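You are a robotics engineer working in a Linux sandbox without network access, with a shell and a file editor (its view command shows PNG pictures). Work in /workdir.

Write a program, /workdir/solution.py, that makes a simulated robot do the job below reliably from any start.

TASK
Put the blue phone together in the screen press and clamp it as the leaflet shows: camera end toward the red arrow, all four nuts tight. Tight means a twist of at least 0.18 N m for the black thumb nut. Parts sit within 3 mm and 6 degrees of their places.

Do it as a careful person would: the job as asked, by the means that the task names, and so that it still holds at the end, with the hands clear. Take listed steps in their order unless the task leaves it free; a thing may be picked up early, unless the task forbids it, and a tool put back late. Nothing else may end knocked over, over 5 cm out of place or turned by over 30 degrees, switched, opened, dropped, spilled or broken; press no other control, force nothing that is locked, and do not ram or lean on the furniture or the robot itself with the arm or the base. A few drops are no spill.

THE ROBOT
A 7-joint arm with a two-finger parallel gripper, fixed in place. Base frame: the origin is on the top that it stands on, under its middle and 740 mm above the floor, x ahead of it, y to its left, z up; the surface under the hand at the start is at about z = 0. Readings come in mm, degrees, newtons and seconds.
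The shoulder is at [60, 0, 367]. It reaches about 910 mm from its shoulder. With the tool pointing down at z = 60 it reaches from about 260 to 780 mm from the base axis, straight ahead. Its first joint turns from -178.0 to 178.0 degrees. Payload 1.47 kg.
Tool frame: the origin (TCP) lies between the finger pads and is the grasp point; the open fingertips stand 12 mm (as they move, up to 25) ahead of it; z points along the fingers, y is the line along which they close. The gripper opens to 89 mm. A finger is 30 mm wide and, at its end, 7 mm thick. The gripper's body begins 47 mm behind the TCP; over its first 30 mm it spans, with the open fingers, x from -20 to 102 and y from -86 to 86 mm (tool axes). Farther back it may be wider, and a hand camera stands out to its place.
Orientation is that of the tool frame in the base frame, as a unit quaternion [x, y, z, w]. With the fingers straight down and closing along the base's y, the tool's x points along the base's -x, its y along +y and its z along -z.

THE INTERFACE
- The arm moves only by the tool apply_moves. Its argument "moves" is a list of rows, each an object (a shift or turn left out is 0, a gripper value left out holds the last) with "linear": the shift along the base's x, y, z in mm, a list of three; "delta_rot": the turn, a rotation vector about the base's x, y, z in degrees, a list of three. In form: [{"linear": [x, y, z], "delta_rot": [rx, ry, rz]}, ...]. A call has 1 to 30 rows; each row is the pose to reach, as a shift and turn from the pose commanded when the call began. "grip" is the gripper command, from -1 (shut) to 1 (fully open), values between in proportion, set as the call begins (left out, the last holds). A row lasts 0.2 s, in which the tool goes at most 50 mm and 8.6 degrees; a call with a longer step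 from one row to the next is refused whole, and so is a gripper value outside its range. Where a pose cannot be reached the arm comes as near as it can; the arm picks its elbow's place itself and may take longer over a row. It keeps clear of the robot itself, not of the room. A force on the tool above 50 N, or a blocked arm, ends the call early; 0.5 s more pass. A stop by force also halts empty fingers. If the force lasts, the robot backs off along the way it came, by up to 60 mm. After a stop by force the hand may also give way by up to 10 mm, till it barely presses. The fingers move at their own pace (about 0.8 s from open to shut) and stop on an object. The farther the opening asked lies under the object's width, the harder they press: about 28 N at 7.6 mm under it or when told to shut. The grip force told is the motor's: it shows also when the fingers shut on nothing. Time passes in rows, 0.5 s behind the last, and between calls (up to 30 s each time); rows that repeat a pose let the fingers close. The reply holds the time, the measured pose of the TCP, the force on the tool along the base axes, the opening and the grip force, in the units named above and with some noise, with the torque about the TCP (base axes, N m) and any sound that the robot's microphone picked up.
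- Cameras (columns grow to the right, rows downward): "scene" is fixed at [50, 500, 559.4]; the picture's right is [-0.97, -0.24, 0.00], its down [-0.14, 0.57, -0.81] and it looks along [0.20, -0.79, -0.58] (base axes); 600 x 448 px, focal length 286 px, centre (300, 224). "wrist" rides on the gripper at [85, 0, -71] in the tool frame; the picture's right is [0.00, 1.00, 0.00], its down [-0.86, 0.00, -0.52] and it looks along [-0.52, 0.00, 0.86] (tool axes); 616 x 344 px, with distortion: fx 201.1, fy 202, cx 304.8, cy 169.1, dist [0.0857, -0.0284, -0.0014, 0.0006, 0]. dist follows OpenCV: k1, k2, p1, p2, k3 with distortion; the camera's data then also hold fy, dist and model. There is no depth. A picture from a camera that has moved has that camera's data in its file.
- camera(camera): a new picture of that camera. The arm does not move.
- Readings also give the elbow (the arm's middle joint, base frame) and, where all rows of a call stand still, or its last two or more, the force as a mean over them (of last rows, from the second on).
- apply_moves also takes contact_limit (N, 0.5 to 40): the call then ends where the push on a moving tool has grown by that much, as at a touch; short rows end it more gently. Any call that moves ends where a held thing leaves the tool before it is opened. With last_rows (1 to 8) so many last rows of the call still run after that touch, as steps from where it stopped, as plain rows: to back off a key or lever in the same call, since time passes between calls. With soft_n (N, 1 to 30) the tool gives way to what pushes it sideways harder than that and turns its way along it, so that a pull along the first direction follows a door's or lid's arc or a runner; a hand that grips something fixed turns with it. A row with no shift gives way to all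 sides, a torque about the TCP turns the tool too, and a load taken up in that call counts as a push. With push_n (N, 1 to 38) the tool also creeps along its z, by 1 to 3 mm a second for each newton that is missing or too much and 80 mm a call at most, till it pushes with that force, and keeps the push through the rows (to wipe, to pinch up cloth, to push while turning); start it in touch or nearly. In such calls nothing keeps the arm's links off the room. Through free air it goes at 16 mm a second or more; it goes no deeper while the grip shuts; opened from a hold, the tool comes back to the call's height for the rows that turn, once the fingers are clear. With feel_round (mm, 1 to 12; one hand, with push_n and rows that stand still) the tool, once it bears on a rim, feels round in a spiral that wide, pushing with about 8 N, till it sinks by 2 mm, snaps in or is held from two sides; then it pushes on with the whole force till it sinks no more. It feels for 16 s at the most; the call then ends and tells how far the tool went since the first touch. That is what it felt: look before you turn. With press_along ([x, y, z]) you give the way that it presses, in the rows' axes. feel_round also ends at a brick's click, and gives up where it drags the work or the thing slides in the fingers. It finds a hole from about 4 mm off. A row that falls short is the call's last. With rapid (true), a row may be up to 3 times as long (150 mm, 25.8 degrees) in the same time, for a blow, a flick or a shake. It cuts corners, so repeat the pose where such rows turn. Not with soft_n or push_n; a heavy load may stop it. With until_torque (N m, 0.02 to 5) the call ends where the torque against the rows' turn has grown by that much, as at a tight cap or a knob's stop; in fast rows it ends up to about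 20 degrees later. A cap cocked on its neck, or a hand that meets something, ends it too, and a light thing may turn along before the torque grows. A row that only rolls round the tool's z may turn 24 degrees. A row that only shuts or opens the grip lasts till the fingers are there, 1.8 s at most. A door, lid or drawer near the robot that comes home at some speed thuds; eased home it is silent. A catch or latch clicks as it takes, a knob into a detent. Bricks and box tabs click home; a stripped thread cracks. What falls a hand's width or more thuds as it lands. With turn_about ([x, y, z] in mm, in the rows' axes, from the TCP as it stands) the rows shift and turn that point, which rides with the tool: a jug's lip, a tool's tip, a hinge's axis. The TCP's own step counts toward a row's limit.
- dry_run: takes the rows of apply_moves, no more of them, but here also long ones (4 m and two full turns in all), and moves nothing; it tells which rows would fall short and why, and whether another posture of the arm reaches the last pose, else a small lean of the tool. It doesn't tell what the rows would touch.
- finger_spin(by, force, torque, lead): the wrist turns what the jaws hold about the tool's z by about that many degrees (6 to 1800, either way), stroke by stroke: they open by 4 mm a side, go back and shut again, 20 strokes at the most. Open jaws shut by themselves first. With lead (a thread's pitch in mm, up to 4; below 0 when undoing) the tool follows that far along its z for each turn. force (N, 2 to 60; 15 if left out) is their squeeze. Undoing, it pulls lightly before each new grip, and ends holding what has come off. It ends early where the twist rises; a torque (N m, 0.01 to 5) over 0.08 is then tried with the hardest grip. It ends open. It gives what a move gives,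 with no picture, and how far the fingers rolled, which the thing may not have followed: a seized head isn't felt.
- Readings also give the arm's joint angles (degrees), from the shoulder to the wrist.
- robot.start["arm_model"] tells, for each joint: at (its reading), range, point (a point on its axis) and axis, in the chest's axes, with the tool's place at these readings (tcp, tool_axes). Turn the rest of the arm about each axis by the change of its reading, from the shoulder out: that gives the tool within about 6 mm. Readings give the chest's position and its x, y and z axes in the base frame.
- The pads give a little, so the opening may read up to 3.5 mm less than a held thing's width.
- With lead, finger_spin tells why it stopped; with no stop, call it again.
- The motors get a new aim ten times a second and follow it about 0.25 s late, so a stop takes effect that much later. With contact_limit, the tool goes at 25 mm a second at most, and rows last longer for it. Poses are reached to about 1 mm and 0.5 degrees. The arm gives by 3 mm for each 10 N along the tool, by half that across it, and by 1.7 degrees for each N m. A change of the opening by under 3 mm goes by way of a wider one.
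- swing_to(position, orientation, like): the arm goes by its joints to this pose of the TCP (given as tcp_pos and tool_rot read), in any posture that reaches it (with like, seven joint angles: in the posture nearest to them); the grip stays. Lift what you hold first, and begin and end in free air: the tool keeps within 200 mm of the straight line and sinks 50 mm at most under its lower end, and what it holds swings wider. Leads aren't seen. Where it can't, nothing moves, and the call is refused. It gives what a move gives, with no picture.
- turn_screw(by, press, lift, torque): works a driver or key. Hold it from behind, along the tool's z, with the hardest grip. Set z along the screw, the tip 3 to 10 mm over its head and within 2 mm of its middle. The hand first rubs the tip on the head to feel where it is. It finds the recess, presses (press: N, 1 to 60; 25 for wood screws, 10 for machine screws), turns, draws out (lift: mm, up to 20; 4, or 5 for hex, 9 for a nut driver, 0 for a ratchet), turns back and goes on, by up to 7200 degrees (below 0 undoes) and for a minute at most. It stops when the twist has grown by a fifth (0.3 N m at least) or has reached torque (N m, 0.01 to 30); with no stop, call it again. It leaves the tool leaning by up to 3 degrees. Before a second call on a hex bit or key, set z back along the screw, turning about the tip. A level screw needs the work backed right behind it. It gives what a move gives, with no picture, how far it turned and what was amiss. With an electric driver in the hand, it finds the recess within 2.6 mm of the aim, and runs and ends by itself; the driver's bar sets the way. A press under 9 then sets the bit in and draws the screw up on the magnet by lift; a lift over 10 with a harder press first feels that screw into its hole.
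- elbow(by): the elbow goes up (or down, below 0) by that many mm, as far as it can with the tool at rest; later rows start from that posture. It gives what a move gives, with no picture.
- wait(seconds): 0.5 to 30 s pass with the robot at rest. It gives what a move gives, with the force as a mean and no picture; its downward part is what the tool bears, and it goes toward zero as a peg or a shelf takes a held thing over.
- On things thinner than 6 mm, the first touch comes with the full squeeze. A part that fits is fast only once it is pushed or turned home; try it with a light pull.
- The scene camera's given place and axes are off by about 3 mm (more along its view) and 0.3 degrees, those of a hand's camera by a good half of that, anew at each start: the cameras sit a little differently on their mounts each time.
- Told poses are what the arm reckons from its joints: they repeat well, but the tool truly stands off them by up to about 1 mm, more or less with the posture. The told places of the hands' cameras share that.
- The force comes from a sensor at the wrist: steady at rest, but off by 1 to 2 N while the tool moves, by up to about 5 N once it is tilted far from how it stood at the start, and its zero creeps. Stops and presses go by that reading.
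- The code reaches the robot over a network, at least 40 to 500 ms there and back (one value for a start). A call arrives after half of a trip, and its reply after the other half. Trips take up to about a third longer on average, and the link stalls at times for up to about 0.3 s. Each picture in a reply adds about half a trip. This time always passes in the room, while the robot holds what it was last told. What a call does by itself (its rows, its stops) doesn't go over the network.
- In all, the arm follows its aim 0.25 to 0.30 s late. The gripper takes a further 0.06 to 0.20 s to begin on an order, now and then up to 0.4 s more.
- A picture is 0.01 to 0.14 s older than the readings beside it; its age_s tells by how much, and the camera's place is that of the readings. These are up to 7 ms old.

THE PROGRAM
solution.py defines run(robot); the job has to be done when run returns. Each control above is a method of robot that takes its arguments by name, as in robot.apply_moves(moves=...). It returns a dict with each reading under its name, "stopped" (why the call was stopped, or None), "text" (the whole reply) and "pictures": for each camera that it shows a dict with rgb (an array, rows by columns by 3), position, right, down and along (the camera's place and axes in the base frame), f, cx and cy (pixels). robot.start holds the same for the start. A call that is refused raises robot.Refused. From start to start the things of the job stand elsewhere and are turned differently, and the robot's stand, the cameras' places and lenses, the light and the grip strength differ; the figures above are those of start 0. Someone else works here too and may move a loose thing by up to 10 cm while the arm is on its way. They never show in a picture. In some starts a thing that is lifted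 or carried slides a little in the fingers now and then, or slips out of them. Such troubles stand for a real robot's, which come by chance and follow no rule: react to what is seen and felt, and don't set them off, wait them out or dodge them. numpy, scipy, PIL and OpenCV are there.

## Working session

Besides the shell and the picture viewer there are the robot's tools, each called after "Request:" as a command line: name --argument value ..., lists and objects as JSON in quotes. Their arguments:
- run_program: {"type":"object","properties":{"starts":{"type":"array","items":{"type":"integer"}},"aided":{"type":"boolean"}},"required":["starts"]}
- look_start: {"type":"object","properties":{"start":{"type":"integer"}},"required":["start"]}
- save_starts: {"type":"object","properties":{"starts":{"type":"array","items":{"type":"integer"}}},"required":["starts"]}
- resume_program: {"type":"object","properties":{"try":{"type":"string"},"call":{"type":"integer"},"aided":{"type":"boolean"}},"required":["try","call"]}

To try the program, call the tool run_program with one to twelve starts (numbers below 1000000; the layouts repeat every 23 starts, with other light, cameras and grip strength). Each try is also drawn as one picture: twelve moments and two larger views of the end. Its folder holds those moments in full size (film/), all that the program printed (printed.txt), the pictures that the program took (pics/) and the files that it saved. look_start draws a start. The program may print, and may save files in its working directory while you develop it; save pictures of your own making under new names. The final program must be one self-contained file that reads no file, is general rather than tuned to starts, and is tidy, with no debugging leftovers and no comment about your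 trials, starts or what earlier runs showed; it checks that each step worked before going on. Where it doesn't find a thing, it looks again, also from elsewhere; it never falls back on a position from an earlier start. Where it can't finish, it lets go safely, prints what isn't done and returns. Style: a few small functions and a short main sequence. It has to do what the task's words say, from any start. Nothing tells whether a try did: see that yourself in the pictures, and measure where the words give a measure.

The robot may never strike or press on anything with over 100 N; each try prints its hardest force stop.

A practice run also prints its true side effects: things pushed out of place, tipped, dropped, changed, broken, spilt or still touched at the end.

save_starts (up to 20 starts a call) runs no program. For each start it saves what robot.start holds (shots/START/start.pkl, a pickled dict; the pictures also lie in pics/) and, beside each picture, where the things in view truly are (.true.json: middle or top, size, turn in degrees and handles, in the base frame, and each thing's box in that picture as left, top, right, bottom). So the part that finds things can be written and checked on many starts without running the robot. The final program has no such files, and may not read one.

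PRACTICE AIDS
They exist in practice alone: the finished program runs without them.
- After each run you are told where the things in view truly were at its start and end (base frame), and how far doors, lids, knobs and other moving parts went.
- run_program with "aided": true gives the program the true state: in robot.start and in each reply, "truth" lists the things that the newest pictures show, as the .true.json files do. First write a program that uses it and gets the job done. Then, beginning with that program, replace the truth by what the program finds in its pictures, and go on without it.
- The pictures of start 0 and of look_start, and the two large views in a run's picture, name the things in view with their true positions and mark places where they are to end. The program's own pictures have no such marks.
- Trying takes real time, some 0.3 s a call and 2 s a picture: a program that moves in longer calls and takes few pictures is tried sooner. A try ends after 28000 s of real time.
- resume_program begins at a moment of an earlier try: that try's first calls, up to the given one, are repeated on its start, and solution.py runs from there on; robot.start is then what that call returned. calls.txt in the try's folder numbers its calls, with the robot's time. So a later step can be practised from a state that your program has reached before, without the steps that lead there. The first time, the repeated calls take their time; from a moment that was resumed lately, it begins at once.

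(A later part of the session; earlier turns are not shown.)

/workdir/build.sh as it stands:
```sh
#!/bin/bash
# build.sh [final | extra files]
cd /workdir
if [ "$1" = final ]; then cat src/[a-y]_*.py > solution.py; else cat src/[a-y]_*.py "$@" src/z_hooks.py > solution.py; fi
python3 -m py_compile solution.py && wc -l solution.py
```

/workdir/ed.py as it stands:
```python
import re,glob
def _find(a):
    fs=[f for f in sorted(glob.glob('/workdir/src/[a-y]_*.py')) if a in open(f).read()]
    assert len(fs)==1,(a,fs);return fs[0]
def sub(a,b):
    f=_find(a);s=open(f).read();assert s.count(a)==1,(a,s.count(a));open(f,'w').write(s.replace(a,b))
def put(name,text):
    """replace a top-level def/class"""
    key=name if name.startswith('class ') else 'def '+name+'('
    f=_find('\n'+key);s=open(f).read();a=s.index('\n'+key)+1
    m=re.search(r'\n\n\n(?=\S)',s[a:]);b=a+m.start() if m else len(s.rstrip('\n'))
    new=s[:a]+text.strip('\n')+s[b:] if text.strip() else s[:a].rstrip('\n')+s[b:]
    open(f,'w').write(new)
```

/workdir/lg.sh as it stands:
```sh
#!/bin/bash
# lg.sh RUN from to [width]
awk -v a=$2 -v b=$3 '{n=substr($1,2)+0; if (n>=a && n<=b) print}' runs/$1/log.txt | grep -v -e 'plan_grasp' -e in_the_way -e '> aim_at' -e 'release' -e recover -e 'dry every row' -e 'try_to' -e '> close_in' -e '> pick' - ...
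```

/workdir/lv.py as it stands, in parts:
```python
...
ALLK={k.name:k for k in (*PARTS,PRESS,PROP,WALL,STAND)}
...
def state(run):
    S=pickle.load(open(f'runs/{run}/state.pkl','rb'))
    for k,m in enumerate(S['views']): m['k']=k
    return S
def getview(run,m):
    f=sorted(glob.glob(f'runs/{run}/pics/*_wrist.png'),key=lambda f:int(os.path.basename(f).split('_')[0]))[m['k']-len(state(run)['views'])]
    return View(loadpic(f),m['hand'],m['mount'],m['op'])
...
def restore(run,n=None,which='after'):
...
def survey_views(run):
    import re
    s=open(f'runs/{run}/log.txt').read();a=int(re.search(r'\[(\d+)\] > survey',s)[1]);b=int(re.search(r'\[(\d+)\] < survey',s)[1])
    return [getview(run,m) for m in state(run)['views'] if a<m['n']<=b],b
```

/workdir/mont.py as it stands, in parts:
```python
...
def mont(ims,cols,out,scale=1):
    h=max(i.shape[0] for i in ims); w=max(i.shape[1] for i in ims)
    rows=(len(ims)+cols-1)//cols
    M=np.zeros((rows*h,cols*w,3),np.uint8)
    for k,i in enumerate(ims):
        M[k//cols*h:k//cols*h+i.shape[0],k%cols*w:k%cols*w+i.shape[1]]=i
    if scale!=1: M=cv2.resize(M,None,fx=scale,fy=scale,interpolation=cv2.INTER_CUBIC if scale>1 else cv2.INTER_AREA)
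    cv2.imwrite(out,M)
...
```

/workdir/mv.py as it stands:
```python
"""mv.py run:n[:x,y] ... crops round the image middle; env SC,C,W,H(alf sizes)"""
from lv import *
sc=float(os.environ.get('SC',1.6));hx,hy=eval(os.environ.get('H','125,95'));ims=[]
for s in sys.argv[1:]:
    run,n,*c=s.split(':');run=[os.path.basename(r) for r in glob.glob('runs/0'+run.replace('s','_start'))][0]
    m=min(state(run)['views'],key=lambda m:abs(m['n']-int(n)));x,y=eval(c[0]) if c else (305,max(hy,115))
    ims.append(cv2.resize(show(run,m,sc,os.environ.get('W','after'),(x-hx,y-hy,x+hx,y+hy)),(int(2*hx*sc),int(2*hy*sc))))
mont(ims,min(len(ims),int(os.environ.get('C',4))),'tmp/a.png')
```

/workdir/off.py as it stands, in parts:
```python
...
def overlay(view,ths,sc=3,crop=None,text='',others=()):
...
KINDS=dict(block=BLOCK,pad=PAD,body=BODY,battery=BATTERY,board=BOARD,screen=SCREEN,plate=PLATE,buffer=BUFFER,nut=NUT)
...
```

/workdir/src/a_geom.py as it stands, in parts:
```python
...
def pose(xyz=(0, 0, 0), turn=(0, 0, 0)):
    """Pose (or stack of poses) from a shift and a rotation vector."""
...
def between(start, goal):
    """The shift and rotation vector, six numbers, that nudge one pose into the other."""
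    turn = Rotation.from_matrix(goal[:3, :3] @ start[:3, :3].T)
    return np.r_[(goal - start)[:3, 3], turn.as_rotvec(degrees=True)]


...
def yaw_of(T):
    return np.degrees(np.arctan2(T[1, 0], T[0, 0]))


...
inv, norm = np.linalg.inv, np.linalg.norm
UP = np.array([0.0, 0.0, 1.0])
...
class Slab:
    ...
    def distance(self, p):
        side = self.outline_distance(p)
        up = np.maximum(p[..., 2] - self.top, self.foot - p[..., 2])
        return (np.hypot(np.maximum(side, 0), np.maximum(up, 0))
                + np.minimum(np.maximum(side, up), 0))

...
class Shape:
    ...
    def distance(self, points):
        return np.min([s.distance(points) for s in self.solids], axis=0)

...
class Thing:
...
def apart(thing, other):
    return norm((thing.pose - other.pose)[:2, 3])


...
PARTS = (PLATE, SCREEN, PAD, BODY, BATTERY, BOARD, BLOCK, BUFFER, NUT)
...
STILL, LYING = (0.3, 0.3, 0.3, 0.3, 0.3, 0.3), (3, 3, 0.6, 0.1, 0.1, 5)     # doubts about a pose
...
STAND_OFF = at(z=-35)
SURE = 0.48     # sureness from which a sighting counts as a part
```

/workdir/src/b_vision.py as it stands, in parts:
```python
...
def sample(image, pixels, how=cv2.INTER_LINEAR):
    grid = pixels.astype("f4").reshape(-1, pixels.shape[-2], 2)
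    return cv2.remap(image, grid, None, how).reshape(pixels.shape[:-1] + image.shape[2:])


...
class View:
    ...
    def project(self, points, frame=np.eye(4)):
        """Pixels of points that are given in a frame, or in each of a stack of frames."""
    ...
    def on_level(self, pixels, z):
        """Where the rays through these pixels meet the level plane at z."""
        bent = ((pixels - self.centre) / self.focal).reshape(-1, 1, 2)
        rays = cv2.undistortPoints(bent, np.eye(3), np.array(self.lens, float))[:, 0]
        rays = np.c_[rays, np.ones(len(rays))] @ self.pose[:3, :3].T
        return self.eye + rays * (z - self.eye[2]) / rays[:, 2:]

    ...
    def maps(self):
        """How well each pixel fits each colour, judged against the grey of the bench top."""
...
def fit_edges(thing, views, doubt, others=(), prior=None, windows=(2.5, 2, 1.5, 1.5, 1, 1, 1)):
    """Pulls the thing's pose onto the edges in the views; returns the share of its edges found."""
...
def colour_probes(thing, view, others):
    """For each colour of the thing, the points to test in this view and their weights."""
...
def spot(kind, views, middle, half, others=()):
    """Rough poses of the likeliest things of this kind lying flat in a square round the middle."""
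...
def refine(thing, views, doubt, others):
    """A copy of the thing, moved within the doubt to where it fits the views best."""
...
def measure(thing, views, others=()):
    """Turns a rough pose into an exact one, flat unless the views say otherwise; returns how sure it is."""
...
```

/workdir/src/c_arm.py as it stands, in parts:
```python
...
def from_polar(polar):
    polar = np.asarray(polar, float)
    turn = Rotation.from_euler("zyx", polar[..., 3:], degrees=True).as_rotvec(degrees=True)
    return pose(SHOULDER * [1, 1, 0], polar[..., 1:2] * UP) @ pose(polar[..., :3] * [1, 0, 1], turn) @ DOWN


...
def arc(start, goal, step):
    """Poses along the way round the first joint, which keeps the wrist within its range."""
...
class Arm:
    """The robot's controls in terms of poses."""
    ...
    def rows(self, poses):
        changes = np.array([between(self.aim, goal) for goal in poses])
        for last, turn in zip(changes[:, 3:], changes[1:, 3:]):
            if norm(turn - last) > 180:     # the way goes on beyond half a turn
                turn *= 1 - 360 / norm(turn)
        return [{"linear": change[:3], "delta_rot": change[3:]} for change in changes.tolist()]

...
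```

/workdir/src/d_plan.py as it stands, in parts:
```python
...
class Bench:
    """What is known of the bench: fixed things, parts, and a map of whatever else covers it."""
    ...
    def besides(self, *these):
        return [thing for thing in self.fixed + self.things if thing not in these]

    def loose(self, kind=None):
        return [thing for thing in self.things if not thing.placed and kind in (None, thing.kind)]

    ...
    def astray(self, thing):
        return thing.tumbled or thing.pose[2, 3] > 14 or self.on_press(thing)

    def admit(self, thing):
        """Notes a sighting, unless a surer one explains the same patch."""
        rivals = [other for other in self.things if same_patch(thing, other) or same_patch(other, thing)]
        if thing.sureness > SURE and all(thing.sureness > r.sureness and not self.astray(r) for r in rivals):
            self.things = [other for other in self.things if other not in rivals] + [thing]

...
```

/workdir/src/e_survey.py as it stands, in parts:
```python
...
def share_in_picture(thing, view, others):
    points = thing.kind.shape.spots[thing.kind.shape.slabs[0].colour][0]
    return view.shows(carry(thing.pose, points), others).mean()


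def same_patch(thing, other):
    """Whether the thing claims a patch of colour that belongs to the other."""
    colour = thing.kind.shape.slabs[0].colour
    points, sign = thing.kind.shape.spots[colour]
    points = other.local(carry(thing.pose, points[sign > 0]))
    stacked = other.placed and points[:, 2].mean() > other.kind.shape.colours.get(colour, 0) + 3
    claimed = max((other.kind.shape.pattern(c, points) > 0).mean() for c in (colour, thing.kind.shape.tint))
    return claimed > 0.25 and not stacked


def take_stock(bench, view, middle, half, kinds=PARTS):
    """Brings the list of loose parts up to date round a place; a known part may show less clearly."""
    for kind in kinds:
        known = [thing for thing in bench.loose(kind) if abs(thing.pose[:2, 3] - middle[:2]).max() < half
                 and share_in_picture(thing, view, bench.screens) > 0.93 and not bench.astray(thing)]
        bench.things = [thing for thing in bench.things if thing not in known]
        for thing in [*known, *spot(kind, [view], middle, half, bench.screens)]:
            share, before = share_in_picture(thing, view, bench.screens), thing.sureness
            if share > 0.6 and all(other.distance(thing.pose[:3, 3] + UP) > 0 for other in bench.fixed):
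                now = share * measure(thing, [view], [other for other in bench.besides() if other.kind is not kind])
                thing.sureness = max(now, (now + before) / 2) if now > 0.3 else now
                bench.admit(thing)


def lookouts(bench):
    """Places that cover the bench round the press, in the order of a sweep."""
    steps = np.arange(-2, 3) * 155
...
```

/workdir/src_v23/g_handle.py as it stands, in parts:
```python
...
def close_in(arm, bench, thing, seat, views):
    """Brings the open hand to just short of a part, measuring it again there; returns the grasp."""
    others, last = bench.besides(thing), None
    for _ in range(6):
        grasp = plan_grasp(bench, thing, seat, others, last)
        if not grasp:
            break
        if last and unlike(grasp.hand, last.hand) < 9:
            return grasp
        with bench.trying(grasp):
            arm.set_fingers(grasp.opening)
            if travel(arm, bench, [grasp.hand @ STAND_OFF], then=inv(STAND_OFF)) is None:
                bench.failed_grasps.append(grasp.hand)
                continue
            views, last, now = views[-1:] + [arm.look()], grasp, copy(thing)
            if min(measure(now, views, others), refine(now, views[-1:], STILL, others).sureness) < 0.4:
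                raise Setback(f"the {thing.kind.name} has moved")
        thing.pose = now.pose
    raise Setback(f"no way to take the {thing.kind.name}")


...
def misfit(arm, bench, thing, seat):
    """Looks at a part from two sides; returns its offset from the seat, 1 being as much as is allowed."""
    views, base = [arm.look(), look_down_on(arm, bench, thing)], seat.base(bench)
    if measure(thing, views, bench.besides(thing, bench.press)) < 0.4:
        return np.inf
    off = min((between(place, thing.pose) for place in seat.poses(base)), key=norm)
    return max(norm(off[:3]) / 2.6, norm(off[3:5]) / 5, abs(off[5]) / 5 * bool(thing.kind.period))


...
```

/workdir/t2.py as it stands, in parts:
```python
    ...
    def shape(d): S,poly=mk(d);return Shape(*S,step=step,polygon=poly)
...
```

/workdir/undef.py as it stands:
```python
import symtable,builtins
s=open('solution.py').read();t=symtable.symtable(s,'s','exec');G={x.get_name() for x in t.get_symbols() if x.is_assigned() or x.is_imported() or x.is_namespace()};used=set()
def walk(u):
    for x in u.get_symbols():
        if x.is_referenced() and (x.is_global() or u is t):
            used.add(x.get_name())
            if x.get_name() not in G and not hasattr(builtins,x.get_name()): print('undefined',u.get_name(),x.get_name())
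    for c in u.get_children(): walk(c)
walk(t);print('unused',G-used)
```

```bash
cd /workdir && python3 - <<'EOF'
from ed import *
sub("bench.besides(thing, bench.press)) < 0.4:","bench.besides(thing, bench.press)) < 0.33:")
EOF
./lg.sh 023_start14 200 226 | grep -v " mv " | cut -c1-170; cat > t26.py <<'EOF'
from lv import *
run=sys.argv[1]
for n in map(int,sys.argv[2:]):
    ms=[m for m in state(run)['views'] if m['n']<=n][-2:];vs=[getview(run,m) for m in ms]
    a,b,m=restore(run,n,'before');t=min(b.loose(),key=lambda t:norm((t.pose-m['hand'])[:2,3]));o=b.besides(t);p=t.pose
    print(n,t.kind.name,measure(t,vs,o),refine(t,vs[-1:],STILL,o).sureness,between(p,t.pose).round(1))
EOF
python3 t26.py 023_start14 207 216; python3 mv.py 23s14:202 23s14:207 23s14:211 23s14:216
```

```text
[202] look (272.3,-134.8,177.5 y-42.2 t163.4)
[202] < inspect [ block(255.4,-120.6,0.1 y-69.2 t0.0)s0.71] block(256.1,-121.4,0.0 y-69.0 t0.0)s0.57
[207] look (336.5,-89.9,135.3 y-69.1 t148.7)
[207] ! close_in Setback('the corner block has moved')
[211] look (284.2,-149.4,174.4 y-43.6 t159.3)
[211] < inspect [ block(256.0,-120.8,0.1 y-69.0 t0.0)s0.51] block(255.4,-120.6,0.1 y-69.2 t0.0)s0.71
[216] look (336.4,-89.4,135.7 y-68.5 t148.9)
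[216] ! close_in Setback('the corner block has moved')
[220] look (291.5,-124.4,149.6 y-56.2 t151.7)
[220] < inspect [ block(256.2,-120.8,-0.1 y-69.6 t0.0)s0.82] block(256.0,-120.8,0.1 y-69.0 t0.0)s0.51
[225] look (285.7,-201.0,135.4 y-159.2 t149.0)
[225] < close_in {hand=(256.6,-122.8,30.3 y-69.7 t180.0) width=28 opening=40 direct=False cost=5.01} block(255.9,-120.9,-0.4 y-69.7 t0.0)s0.82
207 corner block 0.5464174438843885 0.33585673758321416 [ 0.1 -0.1 -0.2  0.   0.  -0.4]
216 corner block 0.5425288639503735 0.3901516179024363 [ 0.  -0.  -0.   0.   0.   0.5]
```

View /workdir/tmp/a.png

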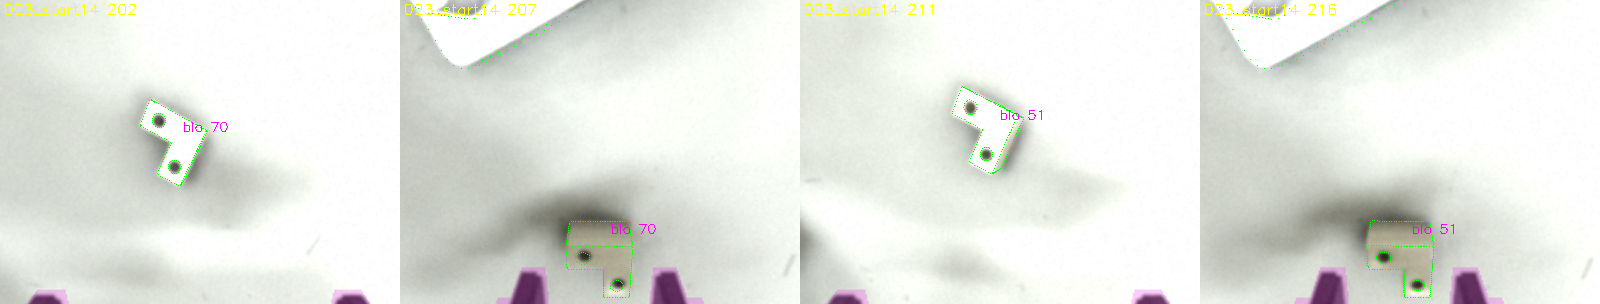

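```bash
cd /workdir && python3 - <<'EOF'
from ed import *
sub("bench.besides(thing, bench.press)) < 0.33:","bench.besides(thing, bench.press)) < FAINT:")
sub("STILL, others).sureness) < 0.4:","STILL, others).sureness) < FAINT:")
sub("if now > 0.3 else now","if now > FAINT else now")
sub("counts as a part\n","counts as a part\nFAINT = 0.32    # sureness from which a known part counts as still there\n")
EOF
./build.sh && python3 undef.py; cat > t27.py <<'EOF'
from lv import *
# replay a survey with the present code
import re
for run in sys.argv[1:]:
    vs,n=survey_views(run);a,b,m=restore(run,n);b.things=[];t0=time.time()
    for v in vs: take_stock(b,v,v.on_level(np.array([[305.,110.]]),0)[0],150)
    true=[Thing(ALLK[k],p) for r,_,k,p,_ in pickle.load(open('tmp/b1.pkl','rb')) if r==run]
    print(run,'%.0fs'%(time.time()-t0),' '.join('%s%s%.2f'%(t.kind.name.split()[-1][:3],'' if any(x.kind is t.kind and apart(x,t)<8 for x in true) else '?',t.sureness) for t in sorted(b.things,key=lambda t:t.kind.name)))
class R: pass
a=Arm.__new__(Arm);a.aim=from_polar([400,0,100,140,0,0]);print(np.array([r['delta_rot'] for r in a.rows(arc(a.aim,from_polar([400,-50,100,-140,0,0]),300))]).round())
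EOF
python3 t27.py 023_start14 023_start3
```

```text
1813 solution.py
unused set()
023_start14 66s bat0.73 buf0.78 buf0.79 buf0.82 buf0.77 blo0.63 blo0.69 blo0.62 blo0.55 boa0.70 bod0.72 pad0.87 pad0.93 pla0.82 nut0.78 nut0.81 nut0.78 nut0.77
023_start3 63s bat0.81 buf0.90 buf0.91 buf0.89 buf0.89 blo0.80 blo0.86 blo0.82 blo0.84 boa0.76 bod0.69 pad0.97 pad0.98 pla0.86 nut?0.90 nut?0.82 nut?0.82 nut0.82 nut?0.49 scr0.90
[[   0.    0.  -47.]
 [   0.    0.  -94.]
 [   0.    0. -141.]
 [   0.    0. -189.]
 [   0.    0. -236.]
 [  -0.    0. -283.]
 [  -0.    0. -330.]]
```

```bash
cd /workdir && cat > t28.py <<'EOF'
from lv import *
run=sys.argv[1];kind=KINDS[sys.argv[2]]
vs,n=survey_views(run);a,b,m=restore(run,n);print([(t.pose[:3,3].round(),round(t.sureness,2)) for t in b.loose(kind)]);b.things=[];ims=[]
P=[p for r,_,k,p,_ in pickle.load(open('tmp/b1.pkl','rb')) if r==run and k==kind.name][0]
for v in vs:
    mid=v.on_level(np.array([[305.,110.]]),0)[0]
    take_stock(b,v,mid,150,[kind])
    if abs(mid-P[:3,3]).max()<220:
        t=Thing(kind,P);s=measure(t,[v]);print(mid.round(),[(t.pose[:3,3].round(),round(t.sureness,2)) for t in b.things],'from truth %.2f'%s,{c:round(float(sample(v.maps[c],v.project(p,t.pose))@w),2) for c,p,w in colour_probes(t,v,())},round(fit_edges(t,[v],STILL),2));ims.append(overlay(v,[t],sc=2,crop=300))
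mont(ims,5,'tmp/a.png')
EOF
python3 t28.py 023_start14 screen
```

```text
[(array([ 617., -242.,    7.]), np.float64(0.71))]
[409. -91.   0.] [] from truth 0.00 {} 0.0
[642. -91.   0.] [] from truth 0.38 {'pale': 0.01, 'dark': 0.3, 'red': 0.66} 0.44
[ 509. -191.    0.] [] from truth 0.80 {'pale': 0.93, 'dark': 0.91} 0.69
[ 408. -297.    0.] [] from truth 0.88 {'pale': 0.91, 'dark': 0.91} 0.86
[ 531. -389.    0.] [(array([ 618., -240.,    4.]), np.float64(0.71))] from truth 0.71 {'pale': 0.74, 'dark': 0.95, 'red': 0.72} 0.63
[ 620. -303.    0.] [(array([ 617., -242.,    7.]), np.float64(0.72))] from truth 0.72 {'pale': 0.76, 'dark': 0.84, 'red': 0.7} 0.67
[ 758. -196.    0.] [(array([ 617., -242.,    7.]), np.float64(0.72))] from truth 0.68 {'pale': 0.72, 'dark': 0.94, 'red': 0.56} 0.63
```

View /workdir/tmp/a.png

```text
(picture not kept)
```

```bash
cd /workdir && cat > t29.py <<'EOF'
from lv import *
run=sys.argv[1];kind=KINDS[sys.argv[2]]
vs,n=survey_views(run);a,b,m=restore(run,n);b.things=[]
P=[p for r,_,k,p,_ in pickle.load(open('tmp/b1.pkl','rb')) if r==run and k==kind.name][0]
ad=Bench.admit
def ad2(s,t):
    if norm((t.pose-P)[:2,3])<50: print('    offered',t.kind.name,t.pose[:3,3].round(),round(yaw_of(t.pose)),round(t.sureness,2))
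    ad(s,t)
Bench.admit=ad2
for v in vs:
    mid=v.on_level(np.array([[305.,110.]]),0)[0]
    if abs(mid-P[:3,3]).max()<220:
        take_stock(b,v,mid,150)
        print(mid.round(),[(t.kind.name,t.pose[:3,3].round(),round(t.sureness,2)) for t in b.things if norm((t.pose-P)[:2,3])<60])
EOF
python3 t29.py 023_start14 screen
```

```text
[409. -91.   0.] []
    offered touch screen [ 615. -246.    0.] 40 0.39
    offered phone body [ 606. -251.   -0.] -139 0.25
    offered battery [ 633. -232.   -0.] 47 0.32
    offered thumb nut [ 632. -212.    0.] 0 0.38
    offered thumb nut [ 650. -229.   -0.] 0 0.29
[642. -91.   0.] []
    offered battery [ 600. -245.   -0.] 40 0.26
    offered corner block [ 571. -261.    0.] 150 0.35
    offered thumb nut [ 583. -253.   -0.] 0 0.26
    offered thumb nut [ 594. -243.    0.] 0 0.13
[ 509. -191.    0.] []
    offered corner block [ 576. -243.   -0.] 45 0.18
[ 408. -297.    0.] []
    offered touch screen [ 618. -240.    4.] 41 0.7
    offered phone body [ 628. -233.   -0.] 41 0.29
    offered battery [ 608. -251.    0.] 41 0.89
    offered battery [ 638. -228.    0.] 1 0.3
    offered corner block [ 655. -228.    0.] -48 0.46
    offered thumb nut [ 599. -274.    0.] 0 0.23
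    offered thumb nut [ 649. -230.   -0.] 0 0.29
    offered thumb nut [ 583. -256.   -0.] 0 0.25
    offered thumb nut [ 621. -255.   -0.] 0 0.14
[ 531. -389.    0.] [('battery', array([ 608., -251.,    0.]), np.float64(0.89))]
    offered touch screen [ 617. -242.    7.] 41 0.71
    offered battery [ 606. -253.    0.] -139 0.27
    offered battery [ 633. -229.   -0.] 41 0.46
    offered battery [ 602. -256.    0.] -139 0.47
    offered corner block [ 658. -225.    0.] -48 0.48
    offered corner block [ 644. -205.    0.] 28 0.36
    offered corner block [ 579. -249.   -0.] -86 0.35
    offered corner block [ 591. -285.   -0.] -154 0.35
    offered thumb nut [ 599. -274.   -0.] 0 0.36
    offered thumb nut [ 649. -231.    0.] 0 0.31
    offered thumb nut [ 633. -212.   -0.] 0 0.29
    offered thumb nut [ 605. -237.   -0.] 0 0.26
[ 620. -303.    0.] [('corner block', array([ 658., -225.,    0.]), np.float64(0.48))]
    offered touch screen [ 613. -244.    0.] 41 0.44
    offered phone body [ 599. -223.    0.] 157 0.14
    offered battery [ 628. -229.    0.] 40 0.39
    offered battery [ 597. -258.    0.] 128 0.42
    offered thumb nut [ 651. -230.    0.] 0 0.27
[ 758. -196.    0.] []
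```

```bash
cd /workdir && python3 - <<'EOF'
from ed import *
put('take_stock','''
def take_stock(bench, view, middle, half, kinds=PARTS):
    """Brings the list of loose parts up to date round a place; a known part may show less clearly."""
    for kind in kinds:
        known = [thing for thing in bench.loose(kind) if abs(thing.pose[:2, 3] - middle[:2]).max() < half
                 and share_in_picture(thing, view, bench.screens) > 0.93 and not bench.astray(thing)]
        bench.things = [thing for thing in bench.things if thing not in known]
        others = [other for other in bench.besides() if other.kind is not kind]
        for thing in [*known, *spot(kind, [view], middle, half, bench.screens)]:
            share, before = share_in_picture(thing, view, bench.screens), thing.sureness
            if share > 0.6 and all(other.distance(thing.pose[:3, 3] + UP) > 0 for other in bench.fixed):
                now = share * measure(thing, [view], others)
                thing.sureness = max(now, (now + before) / 2)
                if now > FAINT and share_in_picture(thing, view, others) > 0.45:
                    bench.admit(thing)
''')
EOF
export OMP_NUM_THREADS=1 OPENBLAS_NUM_THREADS=1; sed -i '/^class R/,$d' t27.py
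(python3 t27.py 023_start14 020_start2 023_start15 023_start16 & python3 t27.py 020_start5 020_start7 023_start13 023_start17; wait); ./build.sh; python3 undef.py
```

```text
023_start14 67s bat0.73 buf0.78 buf0.79 buf0.82 buf0.77 blo0.63 blo0.69 blo0.62 blo0.55 boa0.70 bod0.72 pad0.87 pad0.93 pla0.82 nut0.78 nut0.81 nut0.78 nut0.77
020_start2 64s bat0.77 buf0.90 buf0.90 buf0.86 buf0.89 blo0.85 blo0.80 blo0.79 blo0.84 boa0.82 bod0.54 pad0.98 pad0.95 pla0.84 nut0.87 nut?0.83 nut?0.77 nut?0.85 scr0.90
023_start15 69s bat0.78 buf0.88 buf0.89 buf0.90 buf0.90 blo0.85 blo0.83 blo0.88 blo0.86 boa0.85 bod0.83 pad0.91 pad0.95 pla0.78 nut?0.86 nut?0.89 nut0.85 nut?0.83 scr0.90
023_start16 70s bat0.74 buf0.87 buf0.87 buf0.90 buf0.90 blo0.82 blo0.79 blo0.83 blo0.75 boa0.79 bod0.81 pad0.97 pad0.98 pla0.83 nut0.82 nut?0.83 nut?0.85 nut0.78 scr0.90
020_start5 69s bat0.80 buf0.88 buf0.88 buf0.88 buf0.85 blo0.73 blo0.81 blo0.79 blo0.79 boa0.79 bod0.69 pad0.91 pad0.96 pla0.83 nut?0.55 nut0.83 nut0.85 nut0.81 nut0.83 scr0.84
020_start7 64s bat0.76 buf0.91 buf0.92 buf0.92 buf0.90 blo0.79 blo0.85 blo0.83 blo0.83 boa0.85 bod0.87 pad0.94 pad0.97 pla0.82 nut?0.50 nut?0.50 nut0.89 nut0.85 nut0.87 nut0.83 scr0.89
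023_start13 66s bat0.74 buf0.88 buf0.92 buf0.87 buf0.91 blo0.88 blo0.82 blo0.87 blo0.79 boa0.68 bod0.79 pad0.91 pad0.96 pla0.85 nut0.90 nut0.91 nut0.83 nut0.86 scr0.88
023_start17 66s bat0.81 buf0.87 buf0.93 buf0.89 buf0.90 blo0.80 blo0.82 blo0.88 blo0.84 boa0.80 bod0.84 pad0.96 pad0.97 pla0.81 nut?0.49 nut0.81 nut0.85 nut0.83 nut0.79 scr0.84
1815 solution.py
unused set()
```

```bash
cd /workdir && sed -i 's/^    ad(s,t)/    if t.kind is BATTERY and t.sureness>.6 and norm((t.pose-P)[:2,3])<50:\n        o=[x for x in s.besides() if x.kind is not BATTERY];print([(c,(w>0).sum(),(w<0).sum(),float(sample(v.maps[c],v.project(p,t.pose))@w)) for c,p,w in colour_probes(t,v,o)],len(seen_edges(t,v,o)[0]),len(seen_edges(t,v,())[0]),fit_edges(copy(t),[v],STILL,o),share_in_picture(t,v,o),measure(copy(t),[v],s.fixed))\n    ad(s,t)/' t29.py; python3 t29.py 023_start14 screen | grep -v -e nut -e block
```

```text
[409. -91.   0.] []
    offered touch screen [ 615. -246.    0.] 40 0.39
    offered battery [ 633. -232.   -0.] 47 0.32
[642. -91.   0.] []
[ 509. -191.    0.] []
[ 408. -297.    0.] []
    offered touch screen [ 618. -240.    4.] 41 0.7
    offered battery [ 608. -251.    0.] 41 0.89
[('dark', np.int64(81), np.int64(48), 0.8120720982551575)] 62 185 0.8593507125205615 0.5583333333333333 0.25849599998241796
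    offered battery [ 638. -229.   -0.] 0 0.34
[ 531. -389.    0.] [('battery', array([ 608., -251.,    0.]), np.float64(0.89))]
    offered touch screen [ 617. -242.    7.] 41 0.71
    offered battery [ 633. -229.   -0.] 41 0.46
    offered battery [ 602. -256.    0.] -139 0.47
    offered touch screen [ 613. -244.    0.] 41 0.44
    offered battery [ 628. -229.    0.] 40 0.39
    offered battery [ 597. -258.    0.] 128 0.42
[ 758. -196.    0.] []
```

```bash
cd /workdir && python3 - <<'EOF'
from ed import *
put('take_stock','''
def take_stock(bench, view, middle, half, kinds=PARTS):
    """Brings the list of loose parts up to date round a place; a known part may show less clearly."""
    for kind in kinds:
        known = [thing for thing in bench.loose(kind) if abs(thing.pose[:2, 3] - middle[:2]).max() < half
                 and share_in_picture(thing, view, bench.screens) > 0.93 and not bench.astray(thing)]
        bench.things = [thing for thing in bench.things if thing not in known]
        for thing in [*known, *spot(kind, [view], middle, half, bench.screens)]:
            share, before = share_in_picture(thing, view, bench.screens), thing.sureness
            if share > 0.6 and all(other.distance(thing.pose[:3, 3] + UP) > 0 for other in bench.fixed):
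                now = share * measure(thing, [view], bench.besides(*bench.rivals(thing), *bench.loose(kind)))
                thing.sureness = max(now, (now + before) / 2) if now > FAINT else now
                bench.admit(thing)
''')
sub('''    def admit(self, thing):
        """Notes a sighting, unless a surer one explains the same patch."""
        rivals = [other for other in self.things if same_patch(thing, other) or same_patch(other, thing)]
''','''    def rivals(self, thing):
        return [other for other in self.things if same_patch(thing, other) or same_patch(other, thing)]

    def admit(self, thing):
        """Notes a sighting, unless a surer one explains the same patch."""
        rivals = self.rivals(thing)
''')
sub('''    """Whether the thing claims a patch of colour that belongs to the other."""
''','''    """Whether the thing claims a patch of colour that belongs to the other."""
    if apart(thing, other) > thing.kind.shape.size + other.kind.shape.size:
        return False
''')
EOF
export OMP_NUM_THREADS=1 OPENBLAS_NUM_THREADS=1
(python3 t27.py 023_start14 020_start2 & python3 t27.py 020_start5 023_start9; wait); ./build.sh; python3 undef.py
```

```text
023_start14 67s bat0.73 buf0.78 buf0.79 buf0.82 buf0.77 blo0.63 blo0.69 blo0.62 blo0.55 boa0.70 bod0.72 pad0.87 pad0.93 pla0.82 nut0.78 nut0.81 nut0.78 nut0.77 scr0.72
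020_start2 65s bat0.77 buf0.90 buf0.90 buf0.86 buf0.89 blo0.85 blo0.80 blo0.79 blo0.84 boa0.82 bod0.54 pad0.98 pad0.95 pla0.84 nut0.87 nut?0.83 nut?0.77 nut?0.85 scr0.90
020_start5 71s bat0.80 buf0.88 buf0.88 buf0.88 buf0.85 blo0.73 blo0.81 blo0.79 blo0.79 boa0.80 bod0.69 pad0.91 pad0.96 pla0.83 nut?0.55 nut0.83 nut0.85 nut0.81 nut0.83 scr0.84
023_start9 66s bat0.79 buf0.88 buf0.91 buf0.91 buf0.91 blo0.85 blo0.85 blo0.80 blo0.85 boa0.82 bod0.85 pad0.98 pad0.97 pla0.78 nut?0.53 nut?0.81 nut0.86 nut0.86 nut0.92 nut?0.49 scr0.89
1818 solution.py
unused set()
```

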